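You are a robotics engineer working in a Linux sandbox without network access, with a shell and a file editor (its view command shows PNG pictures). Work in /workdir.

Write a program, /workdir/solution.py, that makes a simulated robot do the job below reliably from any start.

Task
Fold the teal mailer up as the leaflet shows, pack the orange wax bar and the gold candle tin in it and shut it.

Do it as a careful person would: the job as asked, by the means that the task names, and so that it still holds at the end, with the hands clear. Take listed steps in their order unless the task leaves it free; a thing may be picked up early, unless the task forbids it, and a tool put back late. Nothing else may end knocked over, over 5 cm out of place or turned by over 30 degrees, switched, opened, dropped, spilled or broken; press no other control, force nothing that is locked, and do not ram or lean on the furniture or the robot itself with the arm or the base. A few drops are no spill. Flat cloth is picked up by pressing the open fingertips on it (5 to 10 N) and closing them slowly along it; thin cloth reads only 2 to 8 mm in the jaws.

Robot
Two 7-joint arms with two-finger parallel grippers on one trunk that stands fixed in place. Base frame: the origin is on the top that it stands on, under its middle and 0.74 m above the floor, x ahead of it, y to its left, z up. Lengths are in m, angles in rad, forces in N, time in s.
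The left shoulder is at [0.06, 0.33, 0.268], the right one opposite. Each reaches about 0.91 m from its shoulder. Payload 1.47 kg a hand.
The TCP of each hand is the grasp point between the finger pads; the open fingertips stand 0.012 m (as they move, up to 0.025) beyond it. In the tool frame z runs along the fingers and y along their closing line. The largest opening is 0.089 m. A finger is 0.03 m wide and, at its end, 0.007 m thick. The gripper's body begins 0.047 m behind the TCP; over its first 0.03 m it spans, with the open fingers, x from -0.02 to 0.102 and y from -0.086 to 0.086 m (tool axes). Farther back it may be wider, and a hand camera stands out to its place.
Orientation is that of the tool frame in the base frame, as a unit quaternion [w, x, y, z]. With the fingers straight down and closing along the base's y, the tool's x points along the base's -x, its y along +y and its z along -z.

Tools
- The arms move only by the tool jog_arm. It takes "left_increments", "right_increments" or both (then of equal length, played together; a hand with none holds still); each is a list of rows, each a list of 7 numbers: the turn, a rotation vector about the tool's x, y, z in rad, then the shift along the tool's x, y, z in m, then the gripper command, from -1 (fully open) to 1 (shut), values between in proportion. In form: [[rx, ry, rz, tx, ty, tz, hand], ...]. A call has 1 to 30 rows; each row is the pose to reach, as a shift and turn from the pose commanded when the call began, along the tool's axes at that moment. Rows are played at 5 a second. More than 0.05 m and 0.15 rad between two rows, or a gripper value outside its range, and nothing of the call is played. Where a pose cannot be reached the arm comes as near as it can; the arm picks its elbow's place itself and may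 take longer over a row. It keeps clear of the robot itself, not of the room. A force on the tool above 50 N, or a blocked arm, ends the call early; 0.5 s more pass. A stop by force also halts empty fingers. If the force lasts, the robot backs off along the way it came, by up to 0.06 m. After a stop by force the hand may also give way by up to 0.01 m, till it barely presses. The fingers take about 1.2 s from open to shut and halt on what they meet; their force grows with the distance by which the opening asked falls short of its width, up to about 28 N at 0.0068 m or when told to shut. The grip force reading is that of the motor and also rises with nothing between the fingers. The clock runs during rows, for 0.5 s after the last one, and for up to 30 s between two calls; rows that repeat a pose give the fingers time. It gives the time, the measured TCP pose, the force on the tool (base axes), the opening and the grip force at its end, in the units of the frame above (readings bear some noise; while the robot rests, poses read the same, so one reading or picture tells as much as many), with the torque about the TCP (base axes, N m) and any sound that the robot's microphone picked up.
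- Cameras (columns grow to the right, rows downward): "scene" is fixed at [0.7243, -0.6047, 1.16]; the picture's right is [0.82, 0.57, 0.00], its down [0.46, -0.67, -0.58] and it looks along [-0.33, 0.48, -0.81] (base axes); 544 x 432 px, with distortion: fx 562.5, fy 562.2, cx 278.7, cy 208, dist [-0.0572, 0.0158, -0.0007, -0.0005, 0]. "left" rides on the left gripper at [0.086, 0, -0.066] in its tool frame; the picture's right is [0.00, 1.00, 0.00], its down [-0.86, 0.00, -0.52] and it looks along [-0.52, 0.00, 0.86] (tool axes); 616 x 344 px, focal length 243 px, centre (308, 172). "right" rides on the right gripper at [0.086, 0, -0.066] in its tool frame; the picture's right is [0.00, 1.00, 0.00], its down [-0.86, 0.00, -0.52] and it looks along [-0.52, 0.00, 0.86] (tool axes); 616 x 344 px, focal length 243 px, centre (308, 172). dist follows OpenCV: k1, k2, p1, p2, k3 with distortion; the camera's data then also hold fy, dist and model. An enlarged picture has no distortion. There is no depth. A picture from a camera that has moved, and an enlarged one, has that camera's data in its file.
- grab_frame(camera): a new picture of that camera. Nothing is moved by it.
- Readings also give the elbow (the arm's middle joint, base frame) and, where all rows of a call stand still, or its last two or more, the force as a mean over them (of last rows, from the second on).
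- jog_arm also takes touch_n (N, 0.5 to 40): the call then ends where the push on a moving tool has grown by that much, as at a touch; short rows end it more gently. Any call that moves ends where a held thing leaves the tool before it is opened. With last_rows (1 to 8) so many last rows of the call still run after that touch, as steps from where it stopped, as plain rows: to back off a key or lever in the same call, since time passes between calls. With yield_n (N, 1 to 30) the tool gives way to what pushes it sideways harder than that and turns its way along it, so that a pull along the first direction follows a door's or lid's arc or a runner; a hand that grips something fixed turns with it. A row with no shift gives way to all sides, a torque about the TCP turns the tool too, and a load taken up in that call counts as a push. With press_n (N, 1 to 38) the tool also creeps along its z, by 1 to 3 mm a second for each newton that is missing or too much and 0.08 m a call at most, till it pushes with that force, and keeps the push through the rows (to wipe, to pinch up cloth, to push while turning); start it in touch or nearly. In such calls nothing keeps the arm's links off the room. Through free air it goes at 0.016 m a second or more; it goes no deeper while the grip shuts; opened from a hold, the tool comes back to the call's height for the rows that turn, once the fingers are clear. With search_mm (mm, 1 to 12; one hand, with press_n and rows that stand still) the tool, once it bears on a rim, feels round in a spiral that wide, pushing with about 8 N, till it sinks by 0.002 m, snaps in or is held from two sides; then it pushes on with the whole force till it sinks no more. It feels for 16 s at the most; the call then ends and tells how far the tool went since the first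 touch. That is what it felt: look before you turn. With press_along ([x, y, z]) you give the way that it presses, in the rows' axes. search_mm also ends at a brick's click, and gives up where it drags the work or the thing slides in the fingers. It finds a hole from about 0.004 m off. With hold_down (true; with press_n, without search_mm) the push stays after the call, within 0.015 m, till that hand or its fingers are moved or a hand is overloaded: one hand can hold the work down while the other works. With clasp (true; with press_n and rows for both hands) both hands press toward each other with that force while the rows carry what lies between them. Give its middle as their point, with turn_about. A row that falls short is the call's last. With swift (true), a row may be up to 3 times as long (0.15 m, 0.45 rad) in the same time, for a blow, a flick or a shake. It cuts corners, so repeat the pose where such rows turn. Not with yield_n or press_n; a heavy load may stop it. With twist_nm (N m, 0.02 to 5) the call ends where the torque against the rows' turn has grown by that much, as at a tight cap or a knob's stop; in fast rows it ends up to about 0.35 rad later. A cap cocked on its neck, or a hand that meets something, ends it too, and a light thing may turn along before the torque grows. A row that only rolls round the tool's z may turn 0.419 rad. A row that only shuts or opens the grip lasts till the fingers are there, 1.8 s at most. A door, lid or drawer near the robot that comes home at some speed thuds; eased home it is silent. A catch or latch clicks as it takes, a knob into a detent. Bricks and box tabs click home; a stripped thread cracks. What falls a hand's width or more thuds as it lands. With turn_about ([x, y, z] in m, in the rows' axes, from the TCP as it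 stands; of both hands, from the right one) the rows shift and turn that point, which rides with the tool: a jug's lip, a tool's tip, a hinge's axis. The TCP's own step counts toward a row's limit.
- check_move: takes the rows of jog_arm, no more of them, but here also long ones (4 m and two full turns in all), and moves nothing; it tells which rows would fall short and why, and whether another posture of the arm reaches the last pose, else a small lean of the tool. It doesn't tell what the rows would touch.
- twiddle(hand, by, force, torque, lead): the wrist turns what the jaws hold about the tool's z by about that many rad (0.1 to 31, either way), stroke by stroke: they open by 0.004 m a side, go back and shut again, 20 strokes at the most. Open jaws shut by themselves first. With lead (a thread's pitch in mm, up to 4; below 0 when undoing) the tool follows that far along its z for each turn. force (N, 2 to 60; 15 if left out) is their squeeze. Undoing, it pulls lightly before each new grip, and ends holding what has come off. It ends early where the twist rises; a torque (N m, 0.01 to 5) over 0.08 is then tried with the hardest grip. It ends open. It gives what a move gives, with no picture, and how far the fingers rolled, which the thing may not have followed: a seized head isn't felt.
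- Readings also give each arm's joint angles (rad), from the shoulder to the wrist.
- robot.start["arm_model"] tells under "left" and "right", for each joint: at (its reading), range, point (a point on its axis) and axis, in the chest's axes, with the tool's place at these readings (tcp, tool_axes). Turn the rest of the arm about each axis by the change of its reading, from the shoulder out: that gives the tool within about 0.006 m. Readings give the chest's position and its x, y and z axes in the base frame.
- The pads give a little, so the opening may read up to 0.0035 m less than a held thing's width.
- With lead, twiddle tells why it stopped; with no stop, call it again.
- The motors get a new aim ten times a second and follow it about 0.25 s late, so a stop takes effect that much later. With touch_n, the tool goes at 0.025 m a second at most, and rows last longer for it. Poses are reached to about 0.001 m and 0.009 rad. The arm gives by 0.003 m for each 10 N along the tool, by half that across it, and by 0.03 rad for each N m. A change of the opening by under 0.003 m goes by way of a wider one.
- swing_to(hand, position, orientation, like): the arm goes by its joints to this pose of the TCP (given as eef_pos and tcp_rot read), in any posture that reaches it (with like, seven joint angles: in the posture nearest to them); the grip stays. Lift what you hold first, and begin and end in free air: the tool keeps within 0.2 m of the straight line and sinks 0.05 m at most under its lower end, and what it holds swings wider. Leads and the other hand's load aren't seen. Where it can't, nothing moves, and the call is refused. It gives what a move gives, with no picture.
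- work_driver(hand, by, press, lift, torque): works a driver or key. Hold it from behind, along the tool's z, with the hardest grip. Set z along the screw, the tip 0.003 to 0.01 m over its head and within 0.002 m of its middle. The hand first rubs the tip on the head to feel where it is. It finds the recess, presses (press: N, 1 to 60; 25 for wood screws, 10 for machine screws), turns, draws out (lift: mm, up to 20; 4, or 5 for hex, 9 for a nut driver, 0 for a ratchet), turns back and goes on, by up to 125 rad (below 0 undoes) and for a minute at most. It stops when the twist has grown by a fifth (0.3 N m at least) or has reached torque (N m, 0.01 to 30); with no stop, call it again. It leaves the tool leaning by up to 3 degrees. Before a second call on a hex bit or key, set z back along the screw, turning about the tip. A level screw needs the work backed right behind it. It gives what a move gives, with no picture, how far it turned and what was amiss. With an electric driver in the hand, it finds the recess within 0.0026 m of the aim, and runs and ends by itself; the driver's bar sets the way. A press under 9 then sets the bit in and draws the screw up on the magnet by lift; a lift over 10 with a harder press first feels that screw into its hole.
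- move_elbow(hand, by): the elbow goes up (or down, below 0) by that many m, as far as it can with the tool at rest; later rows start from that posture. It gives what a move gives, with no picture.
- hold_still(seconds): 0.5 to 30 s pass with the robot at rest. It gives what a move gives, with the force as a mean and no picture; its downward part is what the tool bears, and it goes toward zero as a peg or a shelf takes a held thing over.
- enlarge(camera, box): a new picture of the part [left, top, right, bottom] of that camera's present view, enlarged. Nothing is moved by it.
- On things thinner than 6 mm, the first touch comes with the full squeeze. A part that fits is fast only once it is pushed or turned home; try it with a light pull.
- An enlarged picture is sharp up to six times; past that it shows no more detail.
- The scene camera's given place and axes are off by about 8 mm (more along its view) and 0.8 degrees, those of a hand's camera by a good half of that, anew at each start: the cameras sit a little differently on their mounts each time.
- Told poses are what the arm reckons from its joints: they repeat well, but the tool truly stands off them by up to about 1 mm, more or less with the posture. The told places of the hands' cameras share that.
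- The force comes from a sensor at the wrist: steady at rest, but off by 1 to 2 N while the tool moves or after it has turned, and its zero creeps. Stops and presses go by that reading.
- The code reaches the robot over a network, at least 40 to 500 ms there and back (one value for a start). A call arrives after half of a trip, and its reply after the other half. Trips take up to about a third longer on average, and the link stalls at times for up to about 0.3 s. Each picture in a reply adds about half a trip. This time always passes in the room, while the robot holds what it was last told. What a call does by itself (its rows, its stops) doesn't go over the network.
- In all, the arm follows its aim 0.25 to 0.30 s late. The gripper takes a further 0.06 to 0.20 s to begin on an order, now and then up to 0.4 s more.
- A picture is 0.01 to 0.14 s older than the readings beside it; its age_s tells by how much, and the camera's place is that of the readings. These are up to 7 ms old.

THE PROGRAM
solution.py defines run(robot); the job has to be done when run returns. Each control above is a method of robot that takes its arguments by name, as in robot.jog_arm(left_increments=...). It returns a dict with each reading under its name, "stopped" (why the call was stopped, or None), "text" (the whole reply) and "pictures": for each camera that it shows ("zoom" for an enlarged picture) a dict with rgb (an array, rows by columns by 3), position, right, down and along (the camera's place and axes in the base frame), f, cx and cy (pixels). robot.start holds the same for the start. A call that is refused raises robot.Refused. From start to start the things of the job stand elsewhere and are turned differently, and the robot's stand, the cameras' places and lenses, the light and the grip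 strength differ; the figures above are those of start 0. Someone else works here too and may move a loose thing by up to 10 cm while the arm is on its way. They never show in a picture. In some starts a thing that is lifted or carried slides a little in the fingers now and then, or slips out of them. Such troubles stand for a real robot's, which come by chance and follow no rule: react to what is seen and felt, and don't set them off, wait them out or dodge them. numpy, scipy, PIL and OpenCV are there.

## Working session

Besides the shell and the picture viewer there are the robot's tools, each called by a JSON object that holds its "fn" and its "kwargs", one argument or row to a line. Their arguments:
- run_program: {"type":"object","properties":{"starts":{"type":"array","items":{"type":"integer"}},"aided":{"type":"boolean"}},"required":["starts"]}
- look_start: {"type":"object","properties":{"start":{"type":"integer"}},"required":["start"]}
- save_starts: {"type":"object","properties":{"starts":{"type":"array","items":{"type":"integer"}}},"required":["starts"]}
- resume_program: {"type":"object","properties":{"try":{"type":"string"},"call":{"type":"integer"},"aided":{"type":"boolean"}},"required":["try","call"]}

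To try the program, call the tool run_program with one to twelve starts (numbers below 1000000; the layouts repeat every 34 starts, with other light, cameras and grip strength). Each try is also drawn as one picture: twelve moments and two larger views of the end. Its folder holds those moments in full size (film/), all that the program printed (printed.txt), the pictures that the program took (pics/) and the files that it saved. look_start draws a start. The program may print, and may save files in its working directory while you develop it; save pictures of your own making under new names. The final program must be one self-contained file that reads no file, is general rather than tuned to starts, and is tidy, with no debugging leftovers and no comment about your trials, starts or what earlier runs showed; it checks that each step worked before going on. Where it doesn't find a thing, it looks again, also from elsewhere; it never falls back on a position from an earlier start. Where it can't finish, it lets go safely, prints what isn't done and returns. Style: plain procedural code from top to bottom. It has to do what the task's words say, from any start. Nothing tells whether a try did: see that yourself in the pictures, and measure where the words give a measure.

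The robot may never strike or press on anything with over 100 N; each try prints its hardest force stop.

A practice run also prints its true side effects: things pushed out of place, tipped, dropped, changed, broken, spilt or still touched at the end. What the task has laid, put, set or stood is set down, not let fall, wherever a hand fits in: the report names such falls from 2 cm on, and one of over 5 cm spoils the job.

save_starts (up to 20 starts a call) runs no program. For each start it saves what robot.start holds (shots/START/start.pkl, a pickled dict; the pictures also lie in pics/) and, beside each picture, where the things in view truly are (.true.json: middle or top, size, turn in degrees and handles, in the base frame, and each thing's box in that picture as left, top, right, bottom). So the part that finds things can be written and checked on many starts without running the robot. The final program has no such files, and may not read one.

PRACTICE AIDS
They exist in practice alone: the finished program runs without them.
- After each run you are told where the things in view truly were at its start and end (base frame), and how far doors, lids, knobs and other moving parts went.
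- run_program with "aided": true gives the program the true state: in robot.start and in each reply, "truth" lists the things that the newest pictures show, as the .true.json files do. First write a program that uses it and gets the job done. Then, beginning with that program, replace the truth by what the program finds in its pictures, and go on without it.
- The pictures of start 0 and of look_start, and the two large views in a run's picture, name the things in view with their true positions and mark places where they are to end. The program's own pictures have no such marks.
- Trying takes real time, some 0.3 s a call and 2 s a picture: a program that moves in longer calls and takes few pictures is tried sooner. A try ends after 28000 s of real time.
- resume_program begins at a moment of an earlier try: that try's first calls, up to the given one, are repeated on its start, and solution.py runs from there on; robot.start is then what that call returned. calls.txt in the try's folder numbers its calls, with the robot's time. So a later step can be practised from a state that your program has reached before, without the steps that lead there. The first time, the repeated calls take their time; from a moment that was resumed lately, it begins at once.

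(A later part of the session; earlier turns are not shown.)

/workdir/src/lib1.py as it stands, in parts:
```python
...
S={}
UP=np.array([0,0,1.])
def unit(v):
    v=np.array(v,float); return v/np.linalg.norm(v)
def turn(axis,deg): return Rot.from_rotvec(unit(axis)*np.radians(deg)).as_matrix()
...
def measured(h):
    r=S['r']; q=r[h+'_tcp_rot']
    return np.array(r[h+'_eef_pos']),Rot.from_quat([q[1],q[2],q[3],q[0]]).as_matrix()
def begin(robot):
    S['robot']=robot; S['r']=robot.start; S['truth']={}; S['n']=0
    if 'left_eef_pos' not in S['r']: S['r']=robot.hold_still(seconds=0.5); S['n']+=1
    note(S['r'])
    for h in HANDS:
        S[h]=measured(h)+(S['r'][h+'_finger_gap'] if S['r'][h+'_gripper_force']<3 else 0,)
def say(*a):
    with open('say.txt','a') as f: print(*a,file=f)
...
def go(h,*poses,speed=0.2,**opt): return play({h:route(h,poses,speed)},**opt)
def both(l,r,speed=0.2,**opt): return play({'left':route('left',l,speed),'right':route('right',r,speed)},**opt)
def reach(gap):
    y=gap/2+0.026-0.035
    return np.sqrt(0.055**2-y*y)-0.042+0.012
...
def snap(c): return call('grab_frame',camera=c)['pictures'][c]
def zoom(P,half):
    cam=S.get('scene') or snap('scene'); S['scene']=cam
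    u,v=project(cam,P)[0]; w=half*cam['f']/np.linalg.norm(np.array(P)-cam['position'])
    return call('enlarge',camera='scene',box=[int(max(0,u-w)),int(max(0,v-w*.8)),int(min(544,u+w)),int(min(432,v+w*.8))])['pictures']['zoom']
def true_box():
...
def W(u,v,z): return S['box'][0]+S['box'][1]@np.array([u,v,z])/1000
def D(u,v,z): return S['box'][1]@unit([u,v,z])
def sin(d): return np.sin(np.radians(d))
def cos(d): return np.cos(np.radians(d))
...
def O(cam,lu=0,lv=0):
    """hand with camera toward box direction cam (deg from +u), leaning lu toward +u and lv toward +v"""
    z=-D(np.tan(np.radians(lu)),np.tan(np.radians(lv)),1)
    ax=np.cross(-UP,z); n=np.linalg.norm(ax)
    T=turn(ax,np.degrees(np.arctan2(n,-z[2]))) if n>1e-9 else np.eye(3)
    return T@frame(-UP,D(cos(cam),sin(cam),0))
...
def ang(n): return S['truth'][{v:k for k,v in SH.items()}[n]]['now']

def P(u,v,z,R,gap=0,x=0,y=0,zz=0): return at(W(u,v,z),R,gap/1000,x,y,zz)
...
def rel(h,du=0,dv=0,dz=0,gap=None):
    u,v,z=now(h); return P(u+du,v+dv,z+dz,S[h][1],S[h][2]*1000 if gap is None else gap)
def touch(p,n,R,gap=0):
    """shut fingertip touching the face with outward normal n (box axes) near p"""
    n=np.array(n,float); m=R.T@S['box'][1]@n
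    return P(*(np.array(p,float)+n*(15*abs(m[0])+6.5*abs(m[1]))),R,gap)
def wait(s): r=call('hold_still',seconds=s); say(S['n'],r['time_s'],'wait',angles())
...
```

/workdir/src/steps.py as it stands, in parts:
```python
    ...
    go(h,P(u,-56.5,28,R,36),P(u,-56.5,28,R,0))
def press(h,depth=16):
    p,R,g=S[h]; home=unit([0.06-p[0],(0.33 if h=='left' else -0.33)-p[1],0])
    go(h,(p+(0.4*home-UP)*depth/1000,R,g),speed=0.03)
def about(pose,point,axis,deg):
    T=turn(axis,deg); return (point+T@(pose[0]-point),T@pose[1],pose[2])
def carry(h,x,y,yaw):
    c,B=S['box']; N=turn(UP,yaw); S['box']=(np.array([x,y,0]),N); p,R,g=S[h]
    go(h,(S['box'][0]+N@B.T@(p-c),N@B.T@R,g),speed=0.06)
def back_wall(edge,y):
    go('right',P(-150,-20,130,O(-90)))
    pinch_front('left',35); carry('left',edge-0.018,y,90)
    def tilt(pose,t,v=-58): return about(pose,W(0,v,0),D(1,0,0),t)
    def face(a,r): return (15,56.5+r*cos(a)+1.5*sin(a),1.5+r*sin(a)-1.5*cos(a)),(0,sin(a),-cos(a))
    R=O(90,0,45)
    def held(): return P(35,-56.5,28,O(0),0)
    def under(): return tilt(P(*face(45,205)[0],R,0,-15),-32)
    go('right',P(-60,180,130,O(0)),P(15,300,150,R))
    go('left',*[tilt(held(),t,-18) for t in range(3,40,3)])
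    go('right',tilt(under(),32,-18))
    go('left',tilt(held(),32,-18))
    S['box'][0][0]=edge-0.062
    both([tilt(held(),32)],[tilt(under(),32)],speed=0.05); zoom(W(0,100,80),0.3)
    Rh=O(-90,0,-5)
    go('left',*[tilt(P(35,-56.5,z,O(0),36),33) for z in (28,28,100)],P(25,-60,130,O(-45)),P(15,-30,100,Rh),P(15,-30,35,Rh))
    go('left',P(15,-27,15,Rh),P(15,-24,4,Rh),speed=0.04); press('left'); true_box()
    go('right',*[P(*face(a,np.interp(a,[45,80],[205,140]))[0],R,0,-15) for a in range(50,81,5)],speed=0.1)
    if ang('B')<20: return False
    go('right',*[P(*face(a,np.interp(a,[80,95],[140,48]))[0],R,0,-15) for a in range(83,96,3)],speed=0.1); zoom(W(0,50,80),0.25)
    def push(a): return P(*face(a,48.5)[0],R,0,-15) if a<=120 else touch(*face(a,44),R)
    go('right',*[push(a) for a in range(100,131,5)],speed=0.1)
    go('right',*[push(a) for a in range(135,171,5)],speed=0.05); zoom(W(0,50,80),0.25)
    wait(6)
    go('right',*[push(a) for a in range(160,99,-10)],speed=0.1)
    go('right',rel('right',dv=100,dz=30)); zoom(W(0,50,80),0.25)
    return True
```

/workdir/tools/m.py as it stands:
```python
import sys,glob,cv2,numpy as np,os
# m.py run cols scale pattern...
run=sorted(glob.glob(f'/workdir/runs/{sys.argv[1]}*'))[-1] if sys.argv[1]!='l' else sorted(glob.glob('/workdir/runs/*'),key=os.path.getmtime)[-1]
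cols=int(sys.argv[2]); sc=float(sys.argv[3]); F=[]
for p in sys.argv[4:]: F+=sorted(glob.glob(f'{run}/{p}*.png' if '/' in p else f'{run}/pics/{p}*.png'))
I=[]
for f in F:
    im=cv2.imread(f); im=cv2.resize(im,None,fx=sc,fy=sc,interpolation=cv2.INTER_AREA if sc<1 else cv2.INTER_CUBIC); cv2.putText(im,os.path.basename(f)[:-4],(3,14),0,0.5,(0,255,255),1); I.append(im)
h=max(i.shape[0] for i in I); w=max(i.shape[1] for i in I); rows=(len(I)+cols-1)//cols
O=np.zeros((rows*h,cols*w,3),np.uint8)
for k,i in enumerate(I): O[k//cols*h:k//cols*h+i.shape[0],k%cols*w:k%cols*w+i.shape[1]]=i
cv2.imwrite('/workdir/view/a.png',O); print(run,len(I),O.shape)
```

```bash
cd /workdir && tools/s 260 | tail -n +7; python tools/m.py l 2 1.3 '*zoom'
```

```text
5 61.8  r e(0.1 -1.1 0.7) Fl(-0.2 0.5 -1.0) Fr(0.0 -0.4 -0.2) (1.4 -0.7 0.8 2.8 -0.2 1.2 -1.1) | F=90 lfe=-13 rfe=-13 M383,-131,2 90  
6 65.1  l e(0.8 -0.2 0.5) g2.9 Fl(0.3 -0.9 1.0) Fr(0.0 -0.6 -0.6) (1.4 -0.7 0.8 2.8 -0.2 1.2 -1.1) | F=92 lfe=-13 rfe=-13 M389,-130,14 90 t41  
7 66.5  r e(-0.5 -0.9 0.7) Fl(0.3 -1.3 0.4) Fr(0.0 -0.7 -0.2) (1.3 -0.8 0.7 3.0 -0.4 1.0 -1.1) | F=92 lfe=-13 rfe=-13 M389,-130,15 90 t41  
8 67.4  l e(0.6 -1.4 0.3) g2.9 Fl(-0.6 -0.2 0.4) Fr(-0.1 -0.5 -0.2) (1.3 -0.8 0.7 3.0 -0.4 1.0 -1.1) | F=91 lfe=-13 rfe=-13 M387,-130,12 90 t33  
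9 69.2  l e(0.0 0.2 -0.4) g2.9 r e(-0.1 -0.4 0.6) Fl(-0.3 0.4 -0.5) Fr(-0.2 -0.4 -0.5) (1.4 -0.8 0.7 2.9 -0.3 1.1 -1.1) | F=89 lfe=-13 rfe=-13 M347,-131,31 90 t31  
12 74.7  l e(-1.0 -0.6 0.8) Fl(-0.5 0.5 -0.9) Fr(-0.1 -0.6 -0.7) (1.4 -0.8 0.7 2.9 -0.3 1.1 -1.1) | F=86 lfe=-13 rfe=-13 M347,-131,31 90 t31  
13 76.4  l e(-1.4 -1.9 5.5) Fl(1.0 1.1 7.8) Fr(0.0 -0.5 -2.0) (1.4 -0.8 0.7 2.9 -0.3 1.1 -1.1) | F=86 B=22 lfe=-13 rfe=-13 ro=2 lid=12 tk=4 M340,-131,11 90 t10  
14 77.7  l e(-6.3 -3.8 15.4) r(-17.9 -19.2 2.8) Fl(1.1 2.8 23.0) Fr(0.0 -0.4 -0.5) (1.4 -0.8 0.7 2.9 -0.3 1.1 -1.1) | F=86 B=37 lfe=-13 rfe=-13 lid=11 tk=3 M339,-131,2 90  
15 80.0  r e(0.2 0.0 0.9) Fl(1.1 2.4 23.2) Fr(0.4 1.7 0.2) (1.0 -0.8 0.4 3.1 -0.7 0.8 -1.3) | F=86 B=68 lfe=-13 rfe=-13 lid=21 M339,-131,2 90  
16 81.8  r e(-0.4 0.4 0.8) Fl(0.9 2.2 23.1) Fr(-1.3 3.1 1.9) (0.4 -0.3 0.8 3.0 -1.4 0.5 -0.6) | F=86 B=94 lfe=-13 rfe=-13 lid=8 M339,-131,2 90  
18 84.2  r e(-1.1 11.0 -0.3) Fl(-0.4 0.2 -0.2) Fr(0.0 0.4 -0.4) (0.3 -0.2 0.8 2.9 -1.6 0.5 -0.5) | F=85 B=84 lfe=-13 rfe=-13 lid=-4 M370,-131,2 90 stopped in row 7 (left hand): the force on the tool passed its limit at 50 N (the readings are from after the sto
19 86.8  r e(0.6 -1.1 0.8) Fl(0.2 0.3 0.3) Fr(0.1 0.2 -0.7) (0.2 -0.1 0.7 2.9 -1.8 0.6 -0.4) | F=85 B=68 lfe=-13 rfe=-13 lid=-4 M404,-132,2 89 t1  
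21 93.7 wait F=85 B=68 lfe=-13 rfe=-13 lid=-4 M404,-132,2 89 t1
22 95.8  r e(0.2 -0.7 0.8) Fl(0.5 -0.0 -0.1) Fr(-0.1 -0.3 -0.7) (0.4 -0.3 0.8 3.0 -1.5 0.5 -0.6) | F=85 B=58 lfe=-13 rfe=-13 lid=-4 M404,-132,2 89  
23 97.9  r e(-0.1 -0.4 0.6) Fl(0.2 0.3 -0.8) Fr(0.3 -0.5 -0.2) (1.5 -0.5 0.3 3.0 -0.9 0.9 -0.7) | F=85 B=49 lfe=-13 rfe=-13 lid=-4 M404,-132,2 89  
25 99.5  l e(-4.5 -6.7 15.7) Fl(0.2 0.8 -1.1) Fr(-0.1 -0.1 -0.6) (1.5 -0.5 0.3 3.0 -0.9 0.9 -0.7) | F=85 B=49 lfe=-13 rfe=-13 lid=-4 M404,-132,2 89  
26 103.0  l e(-4.3 -8.0 17.6) Fl(-0.2 1.0 -0.9) Fr(-0.2 -0.3 -0.7) (1.5 -0.5 0.3 3.0 -0.9 0.9 -0.7) | F=85 B=49 lfe=-13 rfe=-13 lid=-4 M404,-132,2 89  
27 104.9  l e(-4.7 -7.9 16.9) g2.9 Fl(0.2 1.0 -0.5) Fr(-0.2 -0.0 -0.8) (1.5 -0.5 0.3 3.0 -0.9 0.9 -0.7) | F=90 B=47 lfe=-13 rfe=-13 lid=-4 M413,-132,2 89  
28 106.4  l e(-4.2 -6.7 17.9) g2.9 Fl(-0.2 0.4 -0.4) Fr(-0.1 -0.2 -0.6) (1.5 -0.5 0.3 3.0 -0.9 0.9 -0.7) | F=70 B=45 lfe=-13 rfe=-13 lid=-4 M406,-131,2 89 t1  
29 109.1 wait F=70 B=45 lfe=-13 rfe=-13 lid=-4 M406,-131,2 89 t1
30 111.4  l e(-4.4 -7.3 16.7) g2.9 Fl(-0.4 1.0 -0.7) Fr(0.0 -0.2 -0.4) (1.5 -0.5 0.3 3.0 -0.9 0.9 -0.7) | F=110 B=44 lfe=-13 rfe=-13 lid=-4 M418,-132,2 90  
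31 117.1 wait F=110 B=44 lfe=-13 rfe=-13 lid=-4 M418,-132,2 90
32 119.9  l e(-4.0 -6.6 17.5) r(-12.9 -18.3 2.3) Fl(-0.1 0.6 -0.9) Fr(-0.1 -0.4 -0.4) (1.5 -0.5 0.3 3.0 -0.9 0.9 -0.7) | F=86 B=44 lfe=-13 rfe=-13 lid=-4 M414,-131,2 89  
/workdir/runs/026_start5 4 (1132, 1414, 3)
```

View /workdir/view/a.png

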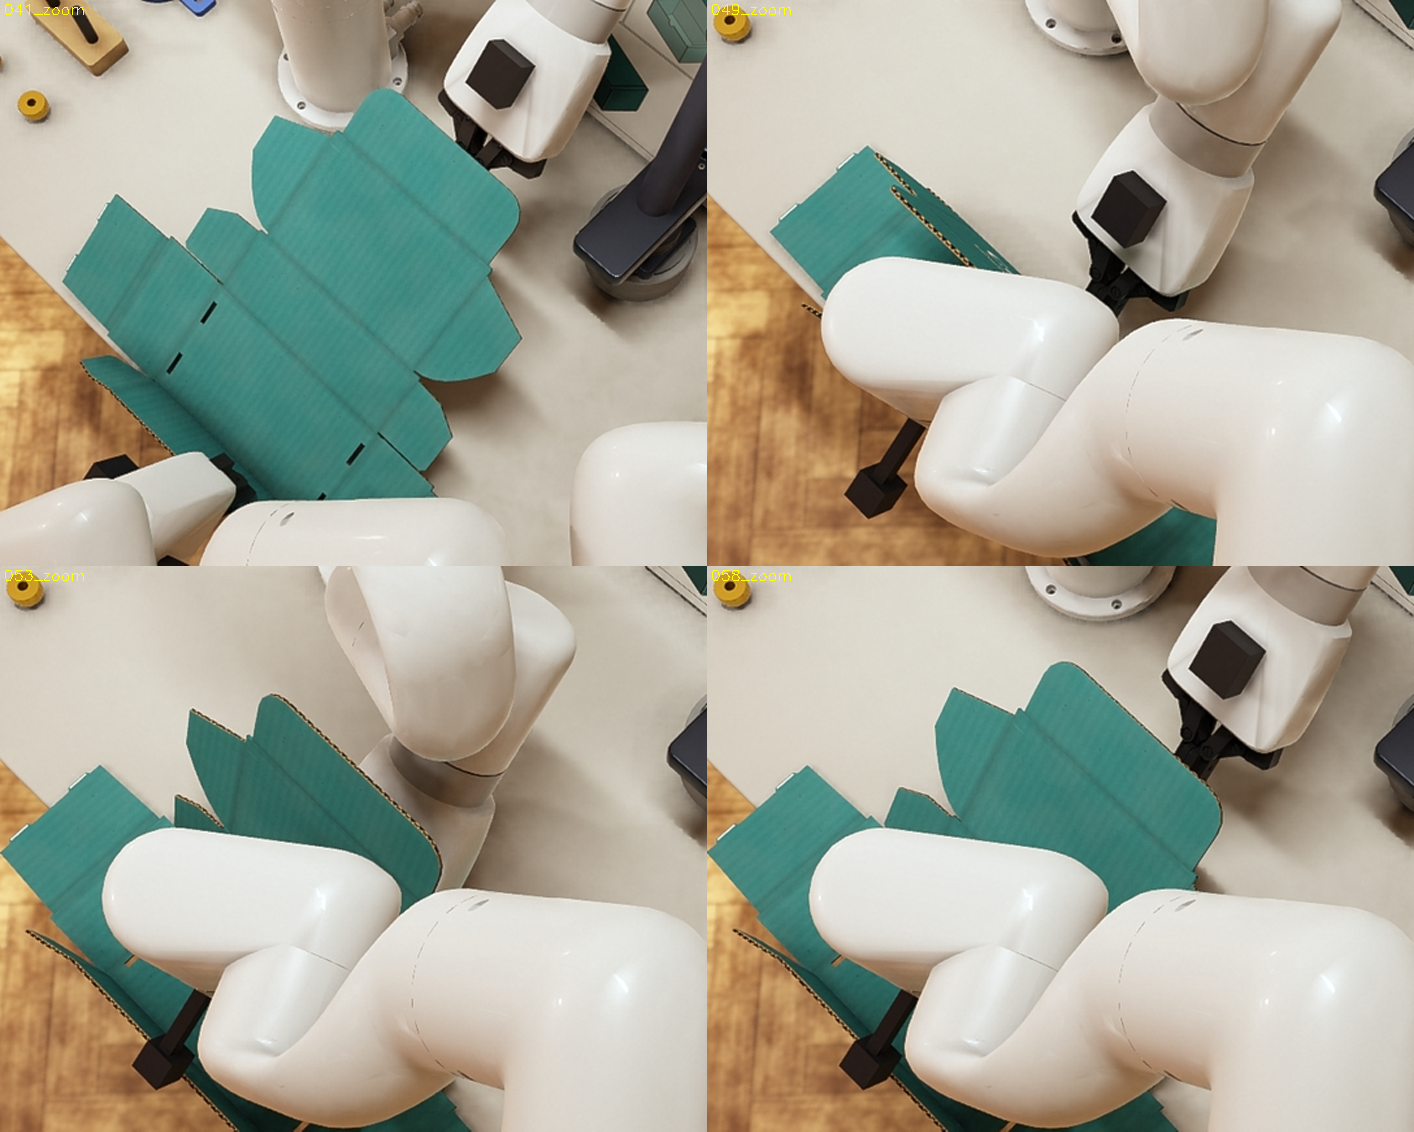

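```bash
cd /workdir && python - <<'EOF'
import json,glob
for run in ('022','023','026'):
    for l in open(glob.glob(f'runs/{run}*/log.jsonl')[0]):
        d=json.loads(l); r=d['r']
        h={k:v for k,v in r.items() if 'hardest' in k}
        if h or r.get('stopped'): print(run,d['n'],h,r['stopped'])
EOF
```

```text
022 10 {} stopped in row 6 (left hand): the force on the tool passed its limit at 50 N (the readings are from after the stop); the commanded pose is now the measured one
022 14 {} stopped in row 2 (left hand): the force on the tool passed its limit at 50 N (the readings are from after the stop); the commanded pose is now the measured one
022 18 {} stopped in row 5 (left hand): the force on the tool passed its limit at 50 N (the readings are from after the stop); the commanded pose is now the measured one
022 27 {} stopped in row 3 (left hand): the held thing left the tool; the commanded pose is now the measured one
026 18 {} stopped in row 7 (left hand): the force on the tool passed its limit at 50 N (the readings are from after the stop); the commanded pose is now the measured one
```

```bash
cd /workdir && sed -n 33,38p runs/026_start5/calls.txt; cat > src/e15.py <<'EOF'
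def run(robot):
    begin(robot); true_box()
    def face(a,r): return (15,56.5+r*cos(a)+1.5*sin(a),1.5+r*sin(a)-1.5*cos(a)),(0,sin(a),-cos(a))
    R=O(90,0,45)
    def push(a): return P(*face(a,48.5)[0],R,0,-15) if a<=120 else touch(*face(a,44),R)
    for a in range(100,171,5):
        r=go('right',push(a),speed=0.05)
        if a in (120,140,170): snap('left'); snap('right')
        if r['stopped']: break
EOF
tools/b e15
```

```text
33 77.7 s jog_arm
34 80.0 s jog_arm
35 81.8 s jog_arm
36 82.0 s enlarge
37 84.2 s jog_arm
38 86.8 s jog_arm
```

{"fn": "resume_program", "kwargs": {
  "try": "026_start5",
  "call": 35,
  "aided": true
}}

```text
start 5: the program ran to its end; ended at 88 s after 8 calls; force stops 1, the hardest at 50 N; side effects: post box is still touched; post box back is still touched; picture: runs/027_start5/film.png
truly, at the start (base frame, m): teal mailer middle [0.247, -0.039, 0.002], turned 86.0 degrees; orange wax bar middle [0.118, 0.197, 0.009], turned -126.0 degrees; teal mailer inside top [0.243, -0.039, 0.003], turned 86.0 degrees; gold candle tin middle [0.239, 0.288, 0.01], turned 115.0 degrees; teal mailer front wall middle [0.335, -0.045, 0.002], turned to 0.0 degrees (shut 90.0, open 0.0); teal mailer left front ear middle [0.326, -0.165, 0.002], turned to -0.0 degrees (shut 90.0, open 0.0); teal mailer right front ear middle [0.342, 0.075, 0.002], turned to -0.0 degrees (shut 90.0, open 0.0); teal mailer left outer wall middle [0.239, -0.169, 0.002], turned to 0.0 degrees (shut 90.0, open 0.0); teal mailer left wall top middle [0.236, -0.204, 0.002], turned to 0.0 degrees (shut 90.0, open 0.0); teal mailer right outer wall middle [0.256, 0.09, 0.002], turned to -0.0 degrees (shut 90.0, open 0.0); teal mailer left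 inner wall middle [0.234, -0.238, 0.002], turned to 0.0 degrees (shut 90.0, open 0.0); teal mailer right wall top middle [0.258, 0.125, 0.002], turned to 0.0 degrees (shut 90.0, open 0.0); teal mailer back wall middle [0.159, -0.034, 0.002], turned to -0.0 degrees (shut 90.0, open 0.0); teal mailer right inner wall middle [0.26, 0.159, 0.002], turned to 0.0 degrees (shut 90.0, open 0.0); teal mailer left back ear middle [0.153, -0.153, 0.002], turned to 0.0 degrees (shut 90.0, open 0.0); teal mailer right back ear middle [0.169, 0.086, 0.002], turned to 0.0 degrees (shut 90.0, open 0.0)
truly, at the end (base frame, m): teal mailer middle [0.35, -0.131, 0.002], turned 90.0 degrees; orange wax bar middle [0.118, 0.197, 0.009], turned -126.0 degrees; teal mailer back wall middle [0.301, -0.131, 0.032], turned to 102.9 degrees (shut 90.0, open 0.0); teal mailer front wall middle [0.409, -0.131, 0.033], turned to 85.6 degrees (shut 90.0, open 0.0); teal mailer lid middle [0.314, -0.131, 0.118], turned to -6.2 degrees (shut 90.0, open 0.0); teal mailer right back ear middle [0.3, -0.011, 0.031], turned to 0.2 degrees (shut 90.0, open 0.0); teal mailer right front ear middle [0.415, -0.012, 0.031], turned to -13.3 degrees (shut 90.0, open 0.0); teal mailer right outer wall middle [0.35, -0.001, 0.002], turned to 0.2 degrees (shut 90.0, open 0.0); teal mailer right lid wing middle [0.314, -0.021, 0.118], turned to 0.1 degrees (shut 90.0, open 0.0); teal mailer left back ear middle [0.3, -0.251, 0.031], turned to 0.0 degrees (shut 90.0, open 0.0); teal mailer left front ear middle [0.415, -0.25, 0.031], turned to -13.3 degrees (shut 90.0, open 0.0); teal mailer left lid wing middle [0.314, -0.242, 0.118], turned to 0.1 degrees (shut 90.0, open 0.0); teal mailer left outer wall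 middle [0.35, -0.261, 0.002], turned to 0.0 degrees (shut 90.0, open 0.0); teal mailer right wall top middle [0.35, 0.034, 0.002], turned to -0.0 degrees (shut 90.0, open 0.0); teal mailer tuck flap middle [0.323, -0.131, 0.2], turned to -1.2 degrees (shut 90.0, open 0.0); teal mailer left wall top middle [0.35, -0.296, 0.002], turned to 0.0 degrees (shut 90.0, open 0.0)
truly, parts that move: teal mailer front wall turns from 90 (shut) to 0 (open) degrees: 0 at the start, 0 to 92.5 on the way, 85.6 at the end; teal mailer left front ear turns from 90 (shut) to 0 (open) degrees: -0 at the start, -13.3 to -0 on the way, -13.3 at the end; teal mailer right front ear turns from 90 (shut) to 0 (open) degrees: -0 at the start, -13.3 to -0 on the way, -13.3 at the end; teal mailer left outer wall turns from 90 (shut) to 0 (open) degrees: 0 at the start, 0 to 0.7 on the way, 0 at the end; teal mailer left wall top turns from 90 (shut) to 0 (open) degrees: 0 at the start, 0 to 0 on the way, 0 at the end; teal mailer right outer wall turns from 90 (shut) to 0 (open) degrees: -0 at the start, -0 to 1.7 on the way, 0.2 at the end; teal mailer left inner wall turns from 90 (shut) to 0 (open) degrees: 0 at the start, 0 to 0 on the way, 0 at the end; teal mailer right wall top turns from 90 (shut) to 0 (open) degrees: 0 at the start, 0 to 0 on the way, -0 at the end
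```

```bash
cd /workdir && tools/s 200
```

```text
/workdir/runs/027_start5
01:45:36
1 82.7  r e(-0.0 1.1 -0.5) Fl(1.5 3.0 22.5) Fr(-1.6 5.2 2.7) | F=86 B=99 lfe=-13 rfe=-13 lid=3 M339,-131,2 90  
2 83.6  r e(-0.2 1.3 -0.5) Fl(1.1 2.7 23.5) Fr(-1.4 5.7 3.7) | F=86 B=103 lfe=-13 rfe=-13 lid=-3 tk=-2 M339,-131,2 90  
3 84.5  r e(0.1 1.4 -0.4) Fl(1.1 2.8 23.0) Fr(-1.6 5.9 4.3) | F=86 B=108 lfe=-13 rfe=-13 lid=-9 tk=-2 M339,-131,2 90  
4 85.5  r e(-0.0 2.3 -0.0) Fl(0.7 1.6 22.9) Fr(-2.4 8.8 4.9) | F=86 B=112 lfe=-13 rfe=-13 lid=-15 M339,-131,2 90  
5 86.4  r e(-0.1 2.7 0.5) Fl(1.0 1.5 23.2) Fr(-3.2 9.9 7.7) | F=86 B=116 lfe=-13 rfe=-13 lid=-22 M339,-131,2 90  
8 88.0  r e(-0.2 12.7 -6.4) Fl(0.9 -0.1 1.9) Fr(-0.3 1.9 0.8) | F=86 B=103 lfe=-13 rfe=-13 lid=-6 M350,-131,2 90 stopped in row 2 (left hand): the force on the tool passed its limit at 50 N (the readi
```

```bash
cd /workdir && python - <<'EOF'
s=open('src/steps.py').read()
j=s.index("    Rh=O(-90,0,-5)")
s=s[:j]+'''def back_wall2():
    def tilt(pose,t,v=-58): return about(pose,W(0,v,0),D(1,0,0),t)
    def face(a,r): return (np.interp(a,[45,90],[15,70]),56.5+r*cos(a)+1.5*sin(a),1.5+r*sin(a)-1.5*cos(a))
    Rh=O(0,35)
    go('left',*[tilt(P(35,-56.5,z,O(0),36),32) for z in (28,28,100)],P(135,-24,90,Rh,0,15),P(135,-24,35,Rh,0,15))
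    go('left',P(135,-24,15,Rh,0,15),P(135,-22,4,Rh,0,15),speed=0.04); press('left'); true_box()
    def push(a):
        R=O(90,np.interp(a,[45,90],[0,-15]),45)
        return P(*face(a,np.interp(a,[45,80,95,130,145],[205,140,50,50,30])),R,0,np.interp(a,[130,145],[-15,15]))
    go('right',*[push(a) for a in (50,55,60,65,70,75,80,83,86,89,92,95)],speed=0.1)
    if ang('B')<20: return False
    go('right',*[push(a) for a in range(100,131,5)],speed=0.1)
    go('right',*[push(a) for a in range(135,171,5)],speed=0.05); zoom(W(0,50,80),0.25)
    go('right',rel('right',dv=-8,dz=-6),speed=0.05)
    wait(6)
    go('right',*[push(a) for a in range(160,99,-10)],speed=0.1)
    go('right',rel('right',dv=60,dz=30)); zoom(W(0,50,80),0.25)
    return True
'''
open('src/steps.py','w').write(s)
s=open('src/lib1.py').read()
s=s.replace("        if r['stopped']: break","""        if r['stopped'] and 'limit' in r['stopped']: raise SystemExit
        if r['stopped']: break""")
open('src/lib1.py','w').write(s)
EOF
cat > src/e14.py <<'EOF'
def run(robot):
    begin(robot); S['box']=(np.array([0.338,-0.13,0]),turn(UP,90)); S['joints']='right'
    back_wall2()
EOF
tools/b e14
```

```text
(no output)
```

{"fn": "resume_program", "kwargs": {
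  "try": "026_start5",
  "call": 28,
  "aided": true
}}

```text
start 5: the program ran to its end; ended at 85 s after 9 calls; force stops 1, the hardest at 64 N; side effects: post box back is still touched; post box right side is still touched; picture: runs/028_start5/film.png
truly, at the start (base frame, m): teal mailer middle [0.247, -0.039, 0.002], turned 86.0 degrees; orange wax bar middle [0.118, 0.197, 0.009], turned -126.0 degrees; teal mailer inside top [0.243, -0.039, 0.003], turned 86.0 degrees; gold candle tin middle [0.239, 0.288, 0.01], turned 115.0 degrees; teal mailer front wall middle [0.335, -0.045, 0.002], turned to 0.0 degrees (shut 90.0, open 0.0); teal mailer left front ear middle [0.326, -0.165, 0.002], turned to -0.0 degrees (shut 90.0, open 0.0); teal mailer right front ear middle [0.342, 0.075, 0.002], turned to -0.0 degrees (shut 90.0, open 0.0); teal mailer left outer wall middle [0.239, -0.169, 0.002], turned to 0.0 degrees (shut 90.0, open 0.0); teal mailer left wall top middle [0.236, -0.204, 0.002], turned to 0.0 degrees (shut 90.0, open 0.0); teal mailer right outer wall middle [0.256, 0.09, 0.002], turned to -0.0 degrees (shut 90.0, open 0.0); teal mailer left inner wall middle [0.234, -0.238, 0.002], turned to 0.0 degrees (shut 90.0, open 0.0); teal mailer right wall top middle [0.258, 0.125, 0.002], turned to 0.0 degrees (shut 90.0, open 0.0); teal mailer back wall middle [0.159, -0.034, 0.002], turned to -0.0 degrees (shut 90.0, open 0.0); teal mailer right inner wall middle [0.26, 0.159, 0.002], turned to 0.0 degrees (shut 90.0, open 0.0); teal mailer left back ear middle [0.153, -0.153, 0.002], turned to 0.0 degrees (shut 90.0, open 0.0); teal mailer right back ear middle [0.169, 0.086, 0.002], turned to 0.0 degrees (shut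 90.0, open 0.0)
truly, at the end (base frame, m): teal mailer middle [0.364, -0.129, 0.002], turned 96.0 degrees; teal mailer inside top [0.36, -0.129, 0.003], turned 96.0 degrees; teal mailer right outer wall middle [0.35, 0.001, 0.002], turned to -0.0 degrees (shut 90.0, open 0.0); teal mailer right wall top middle [0.346, 0.035, 0.002], turned to 1.0 degrees (shut 90.0, open 0.0); teal mailer right back ear middle [0.313, -0.014, 0.026], turned to -4.9 degrees (shut 90.0, open 0.0); teal mailer right front ear middle [0.415, -0.003, 0.031], turned to -13.3 degrees (shut 90.0, open 0.0); teal mailer right lid wing middle [0.376, -0.016, 0.088], turned to -0.0 degrees (shut 90.0, open 0.0); teal mailer right inner wall middle [0.342, 0.069, 0.002], turned to 0.0 degrees (shut 90.0, open 0.0); teal mailer back wall middle [0.328, -0.133, 0.025], turned to 131.4 degrees (shut 90.0, open 0.0); teal mailer lid middle [0.388, -0.126, 0.088], turned to 3.6 degrees (shut 90.0, open 0.0); teal mailer front wall middle [0.422, -0.122, 0.033], turned to 85.7 degrees (shut 90.0, open 0.0); teal mailer tuck flap middle [0.446, -0.12, 0.146], turned to 0.9 degrees (shut 90.0, open 0.0); teal mailer left back ear middle [0.339, -0.252, 0.026], turned to -4.9 degrees (shut 90.0, open 0.0); teal mailer left lid wing middle [0.4, -0.236, 0.088], turned to 0.1 degrees (shut 90.0, open 0.0); teal mailer left outer wall middle [0.378, -0.258, 0.002], turned to 0.2 degrees (shut 90.0, open 0.0); teal mailer left front ear middle [0.441, -0.24, 0.031], turned to -13.3 degrees (shut 90.0, open 0.0)
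truly, parts that move: teal mailer front wall turns from 90 (shut) to 0 (open) degrees: 0 at the start, 0 to 92.5 on the way, 85.7 at the end; teal mailer left front ear turns from 90 (shut) to 0 (open) degrees: -0 at the start, -13.3 to -0 on the way, -13.3 at the end; teal mailer right front ear turns from 90 (shut) to 0 (open) degrees: -0 at the start, -13.3 to -0 on the way, -13.3 at the end; teal mailer left outer wall turns from 90 (shut) to 0 (open) degrees: 0 at the start, 0 to 0.4 on the way, 0.2 at the end; teal mailer left wall top turns from 90 (shut) to 0 (open) degrees: 0 at the start, 0 to 0 on the way, 0 at the end; teal mailer right outer wall turns from 90 (shut) to 0 (open) degrees: -0 at the start, -0.1 to 4.6 on the way, -0 at the end; teal mailer left inner wall turns from 90 (shut) to 0 (open) degrees: 0 at the start, 0 to 0 on the way, 0 at the end; teal mailer right wall top turns from 90 (shut) to 0 (open) degrees: 0 at the start, 0 to 1.1 on the way, 1 at the end
```

```bash
cd /workdir && tools/s 230; python tools/m.py l 2 1.2 '*zoom'
```

```text
/workdir/runs/028_start5
01:49:13
1 72.5  l e(-0.4 0.1 -0.5) Fl(-0.1 0.7 -0.9) Fr(0.1 -0.6 -0.4) (1.4 -0.8 0.7 2.9 -0.3 1.1 -1.1) | F=86 lfe=-13 rfe=-13 M347,-131,31 90 t31  
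2 74.2  l e(-1.3 -1.7 5.1) Fl(0.4 2.2 10.0) Fr(0.3 -0.5 -2.2) (1.4 -0.8 0.7 2.9 -0.3 1.1 -1.1) | F=86 B=19 lfe=-13 rfe=-13 ro=5 lid=13 tk=4 M345,-132,20 92 t11  
3 75.5  l e(-5.7 -4.8 14.4) r(-18.8 -17.5 1.1) Fl(-1.4 3.4 33.8) Fr(-0.8 -0.2 -1.8) (1.4 -0.8 0.7 2.9 -0.3 1.1 -1.1) | F=86 B=34 lfe=-13 rfe=-13 ro=4 lid=12 tk=4 M343,-132,9 91 t4  
4 78.9  r e(-0.3 0.8 0.2) Fl(-1.0 3.2 33.9) Fr(-0.7 2.8 1.0) (0.1 -0.3 1.1 2.9 -1.9 0.4 -0.2) | F=86 B=94 lfe=-13 rfe=-13 lid=4 M343,-132,2 92  
5 81.0  r e(-0.0 0.8 0.3) Fl(-1.0 3.1 33.2) Fr(0.4 3.0 0.3) (-0.0 -0.1 1.1 2.8 -2.0 0.5 -0.1) | F=86 B=129 lfe=-13 rfe=-13 lid=4 M343,-132,2 92  
6 83.3  r e(0.7 7.4 9.1) Fl(-1.8 0.8 31.3) Fr(-9.3 21.1 39.1) (-0.1 -0.1 1.1 2.8 -2.1 0.5 -0.1) | F=86 B=143 lfe=-13 rfe=-13 lbe=-11 lid=4 M347,-132,2 93  
9 84.8  r e(0.9 14.7 14.5) Fl(2.9 1.9 4.7) Fr(0.7 1.5 2.4) (-0.1 -0.0 1.1 2.8 -2.1 0.5 -0.1) | F=86 B=131 lfe=-13 rfe=-13 lbe=-5 rbe=-5 lid=4 M364,-129,2 96 stopped in row 1 (right hand): the force on the tool passed its limit at 
/workdir/runs/028_start5 1 (522, 1306, 3)
```

```bash
cd /workdir && python - <<'EOF'
s=open('src/steps.py').read()
i=s.index('def press'); j=s.index('def about')
s=s[:i]+'''def press(h,force=22):
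    p,R,g=S[h]; way=0.4*unit([0.06-p[0],(0.33 if h=='left' else -0.33)-p[1],0])-UP
    for i in range(3):
        lack=force-S['r'][h+'_force'][2]
        if lack<4: break
        go(h,(S[h][0]+way*lack/2200,R,g),speed=0.03)
def where(h,x=0,y=0):
    p,R=measured(h); return S['box'][1].T@(p+R@[x/1000,y/1000,reach(S[h][2])]-S['box'][0])*1000
def overfold(h,s,push,goal):
    a=135
    for i in range(5):
        u,v,z=where(h,-15); got=np.degrees(np.arctan2(z-1.5,s*v-56.5))+1.5
        say('got',got)
        if got>goal-1 or np.linalg.norm(S['r'][h+'_force'])>26: break
        a+=min(8,goal-got); go(h,push(a),speed=0.03)
    wait(6)
'''+s[j:]
j=s.index("    def push(a):\n        R=O(90,np")
s=s[:j]+'''    def push(a):
        R=O(90,np.interp(a,[45,90,140],[0,-15,-5]),np.interp(a,[115,145],[45,20]))
        return P(*face(a,np.interp(a,[45,80,95],[205,140,52])),R,0,-15)
    go('right',*[push(a) for a in (50,55,60,65,70,75,80,83,86,89,92,95)],speed=0.1)
    if ang('B')<20: return False
    go('right',*[push(a) for a in range(100,136,5)],speed=0.1)
    overfold('right',1,push,147)
    go('right',*[push(a) for a in range(140,99,-10)],speed=0.1)
    both([rel('left',du=20,dz=110)],[rel('right',dv=60,dz=30)]); true_box()
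    return True
def ears(h,s):
    def pt(e,a,r): return (s*(94.9+r*cos(a)+1.5*sin(a)),e*(58.5-r*sin(a)+1.5*cos(a)),40),(s*sin(a),e*cos(a),0)
    def side(cam): return cam if s>0 else -180-cam
    def front(a): return touch(*pt(-1,a,np.interp(a,[0,90],[40,32])),O(side(np.interp(a,[60,140],[0,-50])),s*12,-12))
    def back(a):
        d=np.interp(a,[20,110],[0,-85]); l=np.tan(np.radians(np.interp(a,[20,110],[38,25])))
        return touch(*pt(1,a,np.interp(a,[0,90],[44,32])),O(side(d),s*np.degrees(np.arctan(l*cos(d))),np.degrees(np.arctan(l*sin(d)))))
    def up(p,du,dv,dz): return (p[0]+D(du,dv,dz)*np.linalg.norm([du,dv,dz])/1000,p[1],p[2])
    go(h,up(front(-45),0,0,45),front(-45))
    go(h,*[front(a) for a in range(-30,151,10)],speed=0.1); wait(4)
    go(h,*[front(a) for a in range(140,69,-10)],up(front(65),0,0,50))
    go(h,P(s*185,40,80,back(0)[1]),up(back(-40),s*45,0,5),back(-40))
    go(h,*[back(a) for a in range(-30,151,10)],speed=0.1); wait(4)
    go(h,*[back(a) for a in range(140,69,-10)],up(back(65),s*20,-20,50))
'''
open('src/steps.py','w').write(s)
EOF
cat > src/e14.py <<'EOF'
def run(robot):
    begin(robot); S['box']=(np.array([0.338,-0.13,0]),turn(UP,90))
    back_wall2()
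    S['joints']='right'
    both([P(220,-60,150,O(0,15))],[P(20,150,280,O(90,0,10)),P(-40,0,280,O(0)),P(-60,-90,200,O(-90)),P(-60,-80,120,O(-180,-15))])
    R=O(-180,-15); u=-50
    go('right',P(u,-59,85,R,36),P(u,-59,28,R,36))
    go('right',P(u,-56.5,28,R,36),P(u,-56.5,28,R,0))
    carry('right',0.325,-0.15,90); go('right',rel('right',dz=-3)); true_box()
    S['joints']='left'
    ears('left',1)
    go('left',P(150,-30,140,O(0,10))); snap('left'); zoom(W(50,0,30),0.18)
EOF
tools/b e14
```

```text
(no output)
```

{"fn": "resume_program", "kwargs": {
  "try": "026_start5",
  "call": 28,
  "aided": true
}}

```text
start 5: the program ran to its end; ended at 143 s after 30 calls; force stops 0; side effects: none; picture: runs/029_start5/film.png
truly, at the start (base frame, m): teal mailer middle [0.247, -0.039, 0.002], turned 86.0 degrees; orange wax bar middle [0.118, 0.197, 0.009], turned -126.0 degrees; teal mailer inside top [0.243, -0.039, 0.003], turned 86.0 degrees; gold candle tin middle [0.239, 0.288, 0.01], turned 115.0 degrees; teal mailer front wall middle [0.335, -0.045, 0.002], turned to 0.0 degrees (shut 90.0, open 0.0); teal mailer left front ear middle [0.326, -0.165, 0.002], turned to -0.0 degrees (shut 90.0, open 0.0); teal mailer right front ear middle [0.342, 0.075, 0.002], turned to -0.0 degrees (shut 90.0, open 0.0); teal mailer left outer wall middle [0.239, -0.169, 0.002], turned to 0.0 degrees (shut 90.0, open 0.0); teal mailer left wall top middle [0.236, -0.204, 0.002], turned to 0.0 degrees (shut 90.0, open 0.0); teal mailer right outer wall middle [0.256, 0.09, 0.002], turned to -0.0 degrees (shut 90.0, open 0.0); teal mailer left inner wall middle [0.234, -0.238, 0.002], turned to 0.0 degrees (shut 90.0, open 0.0); teal mailer right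 wall top middle [0.258, 0.125, 0.002], turned to 0.0 degrees (shut 90.0, open 0.0); teal mailer back wall middle [0.159, -0.034, 0.002], turned to -0.0 degrees (shut 90.0, open 0.0); teal mailer right inner wall middle [0.26, 0.159, 0.002], turned to 0.0 degrees (shut 90.0, open 0.0); teal mailer left back ear middle [0.153, -0.153, 0.002], turned to 0.0 degrees (shut 90.0, open 0.0); teal mailer right back ear middle [0.169, 0.086, 0.002], turned to 0.0 degrees (shut 90.0, open 0.0)
truly, at the end (base frame, m): teal mailer middle [0.314, -0.135, 0.002], turned 106.0 degrees; orange wax bar middle [0.118, 0.197, 0.009], turned -126.0 degrees; teal mailer inside top [0.31, -0.137, 0.003], turned 106.0 degrees; gold candle tin middle [0.239, 0.288, 0.01], turned 115.0 degrees; teal mailer right front ear middle [0.341, -0.003, 0.031], turned to -9.6 degrees (shut 90.0, open 0.0); teal mailer left lid wing middle [0.284, -0.259, 0.12], turned to 0.1 degrees (shut 90.0, open 0.0); teal mailer left front ear middle [0.409, -0.232, 0.031], turned to -13.2 degrees (shut 90.0, open 0.0); teal mailer right lid wing middle [0.223, -0.047, 0.12], turned to 1.4 degrees (shut 90.0, open 0.0); teal mailer tuck flap middle [0.252, -0.153, 0.202], turned to 0.9 degrees (shut 90.0, open 0.0); teal mailer lid middle [0.253, -0.153, 0.119], turned to 4.5 degrees (shut 90.0, open 0.0); teal mailer front wall middle [0.37, -0.119, 0.033], turned to 85.5 degrees (shut 90.0, open 0.0); teal mailer right outer wall middle [0.277, -0.011, 0.002], turned to -0.0 degrees (shut 90.0, open 0.0); teal mailer right wall top middle [0.268, 0.023, 0.002], turned to 0.8 degrees (shut 90.0, open 0.0); teal mailer left outer wall middle [0.35, -0.26, 0.002], turned to 0.0 degrees (shut 90.0, open 0.0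); teal mailer right inner wall middle [0.258, 0.056, 0.002], turned to -0.0 degrees (shut 90.0, open 0.0); teal mailer left back ear middle [0.284, -0.268, 0.031], turned to -13.5 degrees (shut 90.0, open 0.0)
truly, parts that move: teal mailer front wall turns from 90 (shut) to 0 (open) degrees: 0 at the start, 0 to 88.7 on the way, 85.5 at the end; teal mailer left front ear turns from 90 (shut) to 0 (open) degrees: -0 at the start, -13.3 to -0 on the way, -13.2 at the end; teal mailer right front ear turns from 90 (shut) to 0 (open) degrees: -0 at the start, -13.3 to -0 on the way, -9.6 at the end; teal mailer left outer wall turns from 90 (shut) to 0 (open) degrees: 0 at the start, 0 to 0 on the way, 0 at the end; teal mailer left wall top turns from 90 (shut) to 0 (open) degrees: 0 at the start, 0 to 0 on the way, 0 at the end; teal mailer right outer wall turns from 90 (shut) to 0 (open) degrees: -0 at the start, -0.1 to 4.8 on the way, -0 at the end; teal mailer left inner wall turns from 90 (shut) to 0 (open) degrees: 0 at the start, 0 to 0 on the way, 0 at the end; teal mailer right wall top turns from 90 (shut) to 0 (open) degrees: 0 at the start, 0 to 0.8 on the way, 0.8 at the end
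```

```bash
cd /workdir && tools/s 230; python tools/m.py l 2 1.2 '*zoom' '*[1-9]*_left'
```

```text
/workdir/runs/029_start5
01:52:19
1 72.5  l e(0.3 -0.1 -0.1) Fl(0.1 1.0 -0.7) Fr(0.2 -0.7 -0.4) | F=86 lfe=-13? rfe=-13 M347,-131,31 90 t31  
2 74.2  l e(-1.4 -1.3 4.2) Fl(0.2 2.1 9.9) Fr(0.3 -0.3 -2.1) | F=86 B=21 lfe=-13? rfe=-13 ro=5 lid=12 tk=4 M344,-132,18 92 t10  
3 75.2  l e(-2.9 -2.0 5.4) Fl(-2.2 -0.0 9.4) Fr(0.2 -0.1 -1.9) | F=86 B=32 lfe=-13? rfe=-13 ro=5 lid=12 tk=4 M343,-132,12 92 t5  
4 76.3  l e(-4.4 -3.5 9.4) Fl(-1.5 1.9 21.1) Fr(-0.6 -0.4 -1.7) | F=86 B=34 lfe=-13? rfe=-13 ro=4 lid=12 tk=4 M342,-132,9 91 t5  
5 79.6  r e(-0.2 0.2 0.2) Fl(-1.8 1.8 21.4) Fr(0.2 2.2 1.6) | F=86 B=95 lfe=-13? rfe=-13 lid=5 M342,-132,2 91  
6 82.0  r e(-0.1 0.8 -0.3) Fl(-1.2 2.3 22.2) Fr(0.5 3.3 1.0) | F=86 B=134 lfe=-13? rfe=-13 lid=4 M343,-132,2 91  
got 134.48158566777445
7 83.2  r e(-0.1 1.8 1.2) Fl(-1.5 1.7 21.3) Fr(-2.7 9.0 9.8) | F=86 B=140 lfe=-13? rfe=-13 lbe=-6 rbe=-6 lid=4 M343,-132,2 91  
got 140.56587140916147
8 84.3  r e(0.0 3.0 2.8) Fl(-1.8 1.7 20.7) Fr(-3.6 11.1 16.7) | F=86 B=144 lfe=-13? rfe=-13 lbe=-14 rbe=-14 lid=4 M343,-132,2 92  
got 144.80227628107215
9 85.2  r e(-0.2 2.6 2.7) Fl(-1.5 1.6 21.0) Fr(-3.9 10.9 17.7) | F=86 B=147 lfe=-13? rfe=-13 lbe=-21 rbe=-21 lid=4 M343,-132,2 92  
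got 147.3383252759097
10 91.9 wait F=86 B=149 lfe=-13? rfe=-13 lbe=-30 rbe=-30 lid=4 rw=-4 M343,-132,2 92
11 94.1  r e(-0.2 -0.1 0.8) Fl(-1.8 1.7 20.3) Fr(0.5 -0.4 -0.8) | F=86 B=118 lfe=-13? rfe=-13 lbe=-14 rbe=-14 lid=4 M343,-132,2 92  
12 96.0  l e(0.0 0.7 -0.1) r e(-0.2 -0.5 -0.3) Fl(0.0 0.9 -0.6) Fr(-0.1 -0.7 -0.8) | F=86 B=88 lfe=-13? rfe=-13 lbe=-14 rbe=-14 lid=4 M343,-131,2 92  
13 102.7  l e(0.2 0.8 -0.0) r e(0.1 0.1 1.2) Fl(0.0 0.6 -0.7) Fr(4.3 -1.1 -0.7) (-1.8 -0.9 1.5 1.8 -2.3 -1.5 2.4) | F=86 B=88 lfe=-13 rfe=-13 lbe=-14? rbe=-14 lid=4 M343,-131,2 92  
14 105.0  l e(0.1 0.8 -0.0) r e(3.2 -5.6 48.4) r(-126.8 -125.3 926.6) Fl(-0.2 0.8 -1.0) Fr(3.7 -1.3 -0.5) (-1.9 -1.1 1.4 1.9 -2.0 -1.7 3.1) | F=86 B=88? lfe=-13 rfe=-13 lbe=-14? rbe=-14 lid=4 M343,-131,2 92  ['row 8 (row 8: joint 
15 106.5  r e(-7.6 -25.4 138.6) r(-113.9 -131.1 916.4) Fl(0.0 0.5 -1.0) Fr(3.8 -1.2 -0.7) (-1.9 -1.1 1.4 1.9 -2.0 -1.6 3.1) | F=86 B=88? lfe=-13 rfe=-13 lbe=-14? rbe=-14 lid=4 M343,-131,2 92  ['row 1 (row 1: joint 6, 7 at its end 
16 107.4  r e(-8.0 -27.5 136.2) r(-114.6 -129.5 903.9) g36.1 Fl(0.0 0.5 -1.0) Fr(3.8 -1.4 -0.8) (-1.9 -1.1 1.4 1.9 -2.0 -1.6 3.1) | F=86 B=88? lfe=-13 rfe=-13 lbe=-14? rbe=-14 lid=4 M343,-131,2 92  ['row 1 (row 1: joint 6, 7 at it
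17 108.7  r e(-0.0 0.6 -0.4) Fl(-0.2 0.9 -0.8) Fr(3.8 -1.0 -0.7) (-1.9 -1.1 1.4 2.0 -2.0 -1.6 3.0) | F=86 B=88? lfe=-13 rfe=-13 lbe=-14 rbe=-14? lid=4 M343,-131,2 92  
18 109.6  r e(-0.2 0.3 -0.5) Fl(-0.1 0.6 -1.0) Fr(3.6 -1.1 -0.5) (-1.9 -1.1 1.4 2.0 -2.0 -1.6 3.0) | F=86 B=88? lfe=-13 rfe=-13 lbe=-14 rbe=-14? lid=4 M343,-131,2 92  
19 111.5  l e(0.2 -0.5 0.3) Fl(-0.5 1.2 -0.6) Fr(3.7 -1.0 -0.7) (0.0 0.5 0.7 2.0 -0.0 0.7 2.2) | F=86 B=88? lfe=-13 rfe=-13 lbe=-14? rbe=-14 lid=4 M343,-131,2 92  
20 116.0  l e(0.2 -0.4 -0.2) Fl(-0.2 1.0 -0.9) Fr(3.8 -1.1 -0.8) (-0.1 0.5 0.9 2.2 -0.2 0.6 1.6) | F=86 B=85 lfe=-13 rfe=-10 lbe=-14? rbe=-14 lid=4 M314,-134,2 106  
21 120.7 wait F=86 B=85 lfe=-13 rfe=-10 lbe=-14? rbe=-14 lid=4 M314,-134,2 106
22 123.4  l e(-0.0 -0.2 0.4) Fl(-0.3 0.9 -1.0) Fr(3.9 -1.3 -0.8) (-0.1 0.2 0.9 2.2 0.2 0.8 2.1) | F=86 B=85? lfe=-13 rfe=-10 lbe=-14? rbe=-14 lid=4 M314,-134,2 106  
23 125.7  l e(-0.9 0.2 -0.6) Fl(-0.2 1.2 -1.2) Fr(3.7 -1.1 -0.9) (0.0 -0.1 1.0 2.7 2.0 0.4 0.7) | F=86 B=85 lfe=-13 rfe=-10 lbe=-14? rbe=-14 lid=4 M314,-134,2 106  
24 132.1  l e(-0.2 -0.1 -0.2) Fl(-0.3 1.0 -0.8) Fr(3.9 -1.1 -0.9) (0.2 0.5 0.6 2.0 0.1 1.0 0.9) | F=86 B=85 lfe=-13 rfe=-10 lbe=-14? rbe=-14 lid=4 M314,-135,2 106  
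25 136.7 wait F=86 B=85 lfe=-13 rfe=-10 lbe=-14? rbe=-14 lid=4 M314,-135,2 106
26 140.2  l e(0.1 0.6 -0.4) Fl(-0.3 1.9 -0.8) Fr(3.7 -1.1 -1.1) (-0.1 0.1 0.7 2.4 0.7 0.9 1.0) | F=86 B=85? lfe=-13 rfe=-10 lbe=-14? rbe=-14 lid=4 M314,-135,2 106  
27 142.3  l e(0.0 0.0 0.1) Fl(-0.1 0.8 -0.6) Fr(3.7 -1.0 -0.7) (-0.1 -0.2 0.9 2.4 0.4 0.8 2.1) | F=86 B=85? lfe=-13 rfe=-10 lbe=-14 rbe=-14? lid=4 M314,-135,2 106  
/workdir/runs/029_start5 2 (522, 1478, 3)
```

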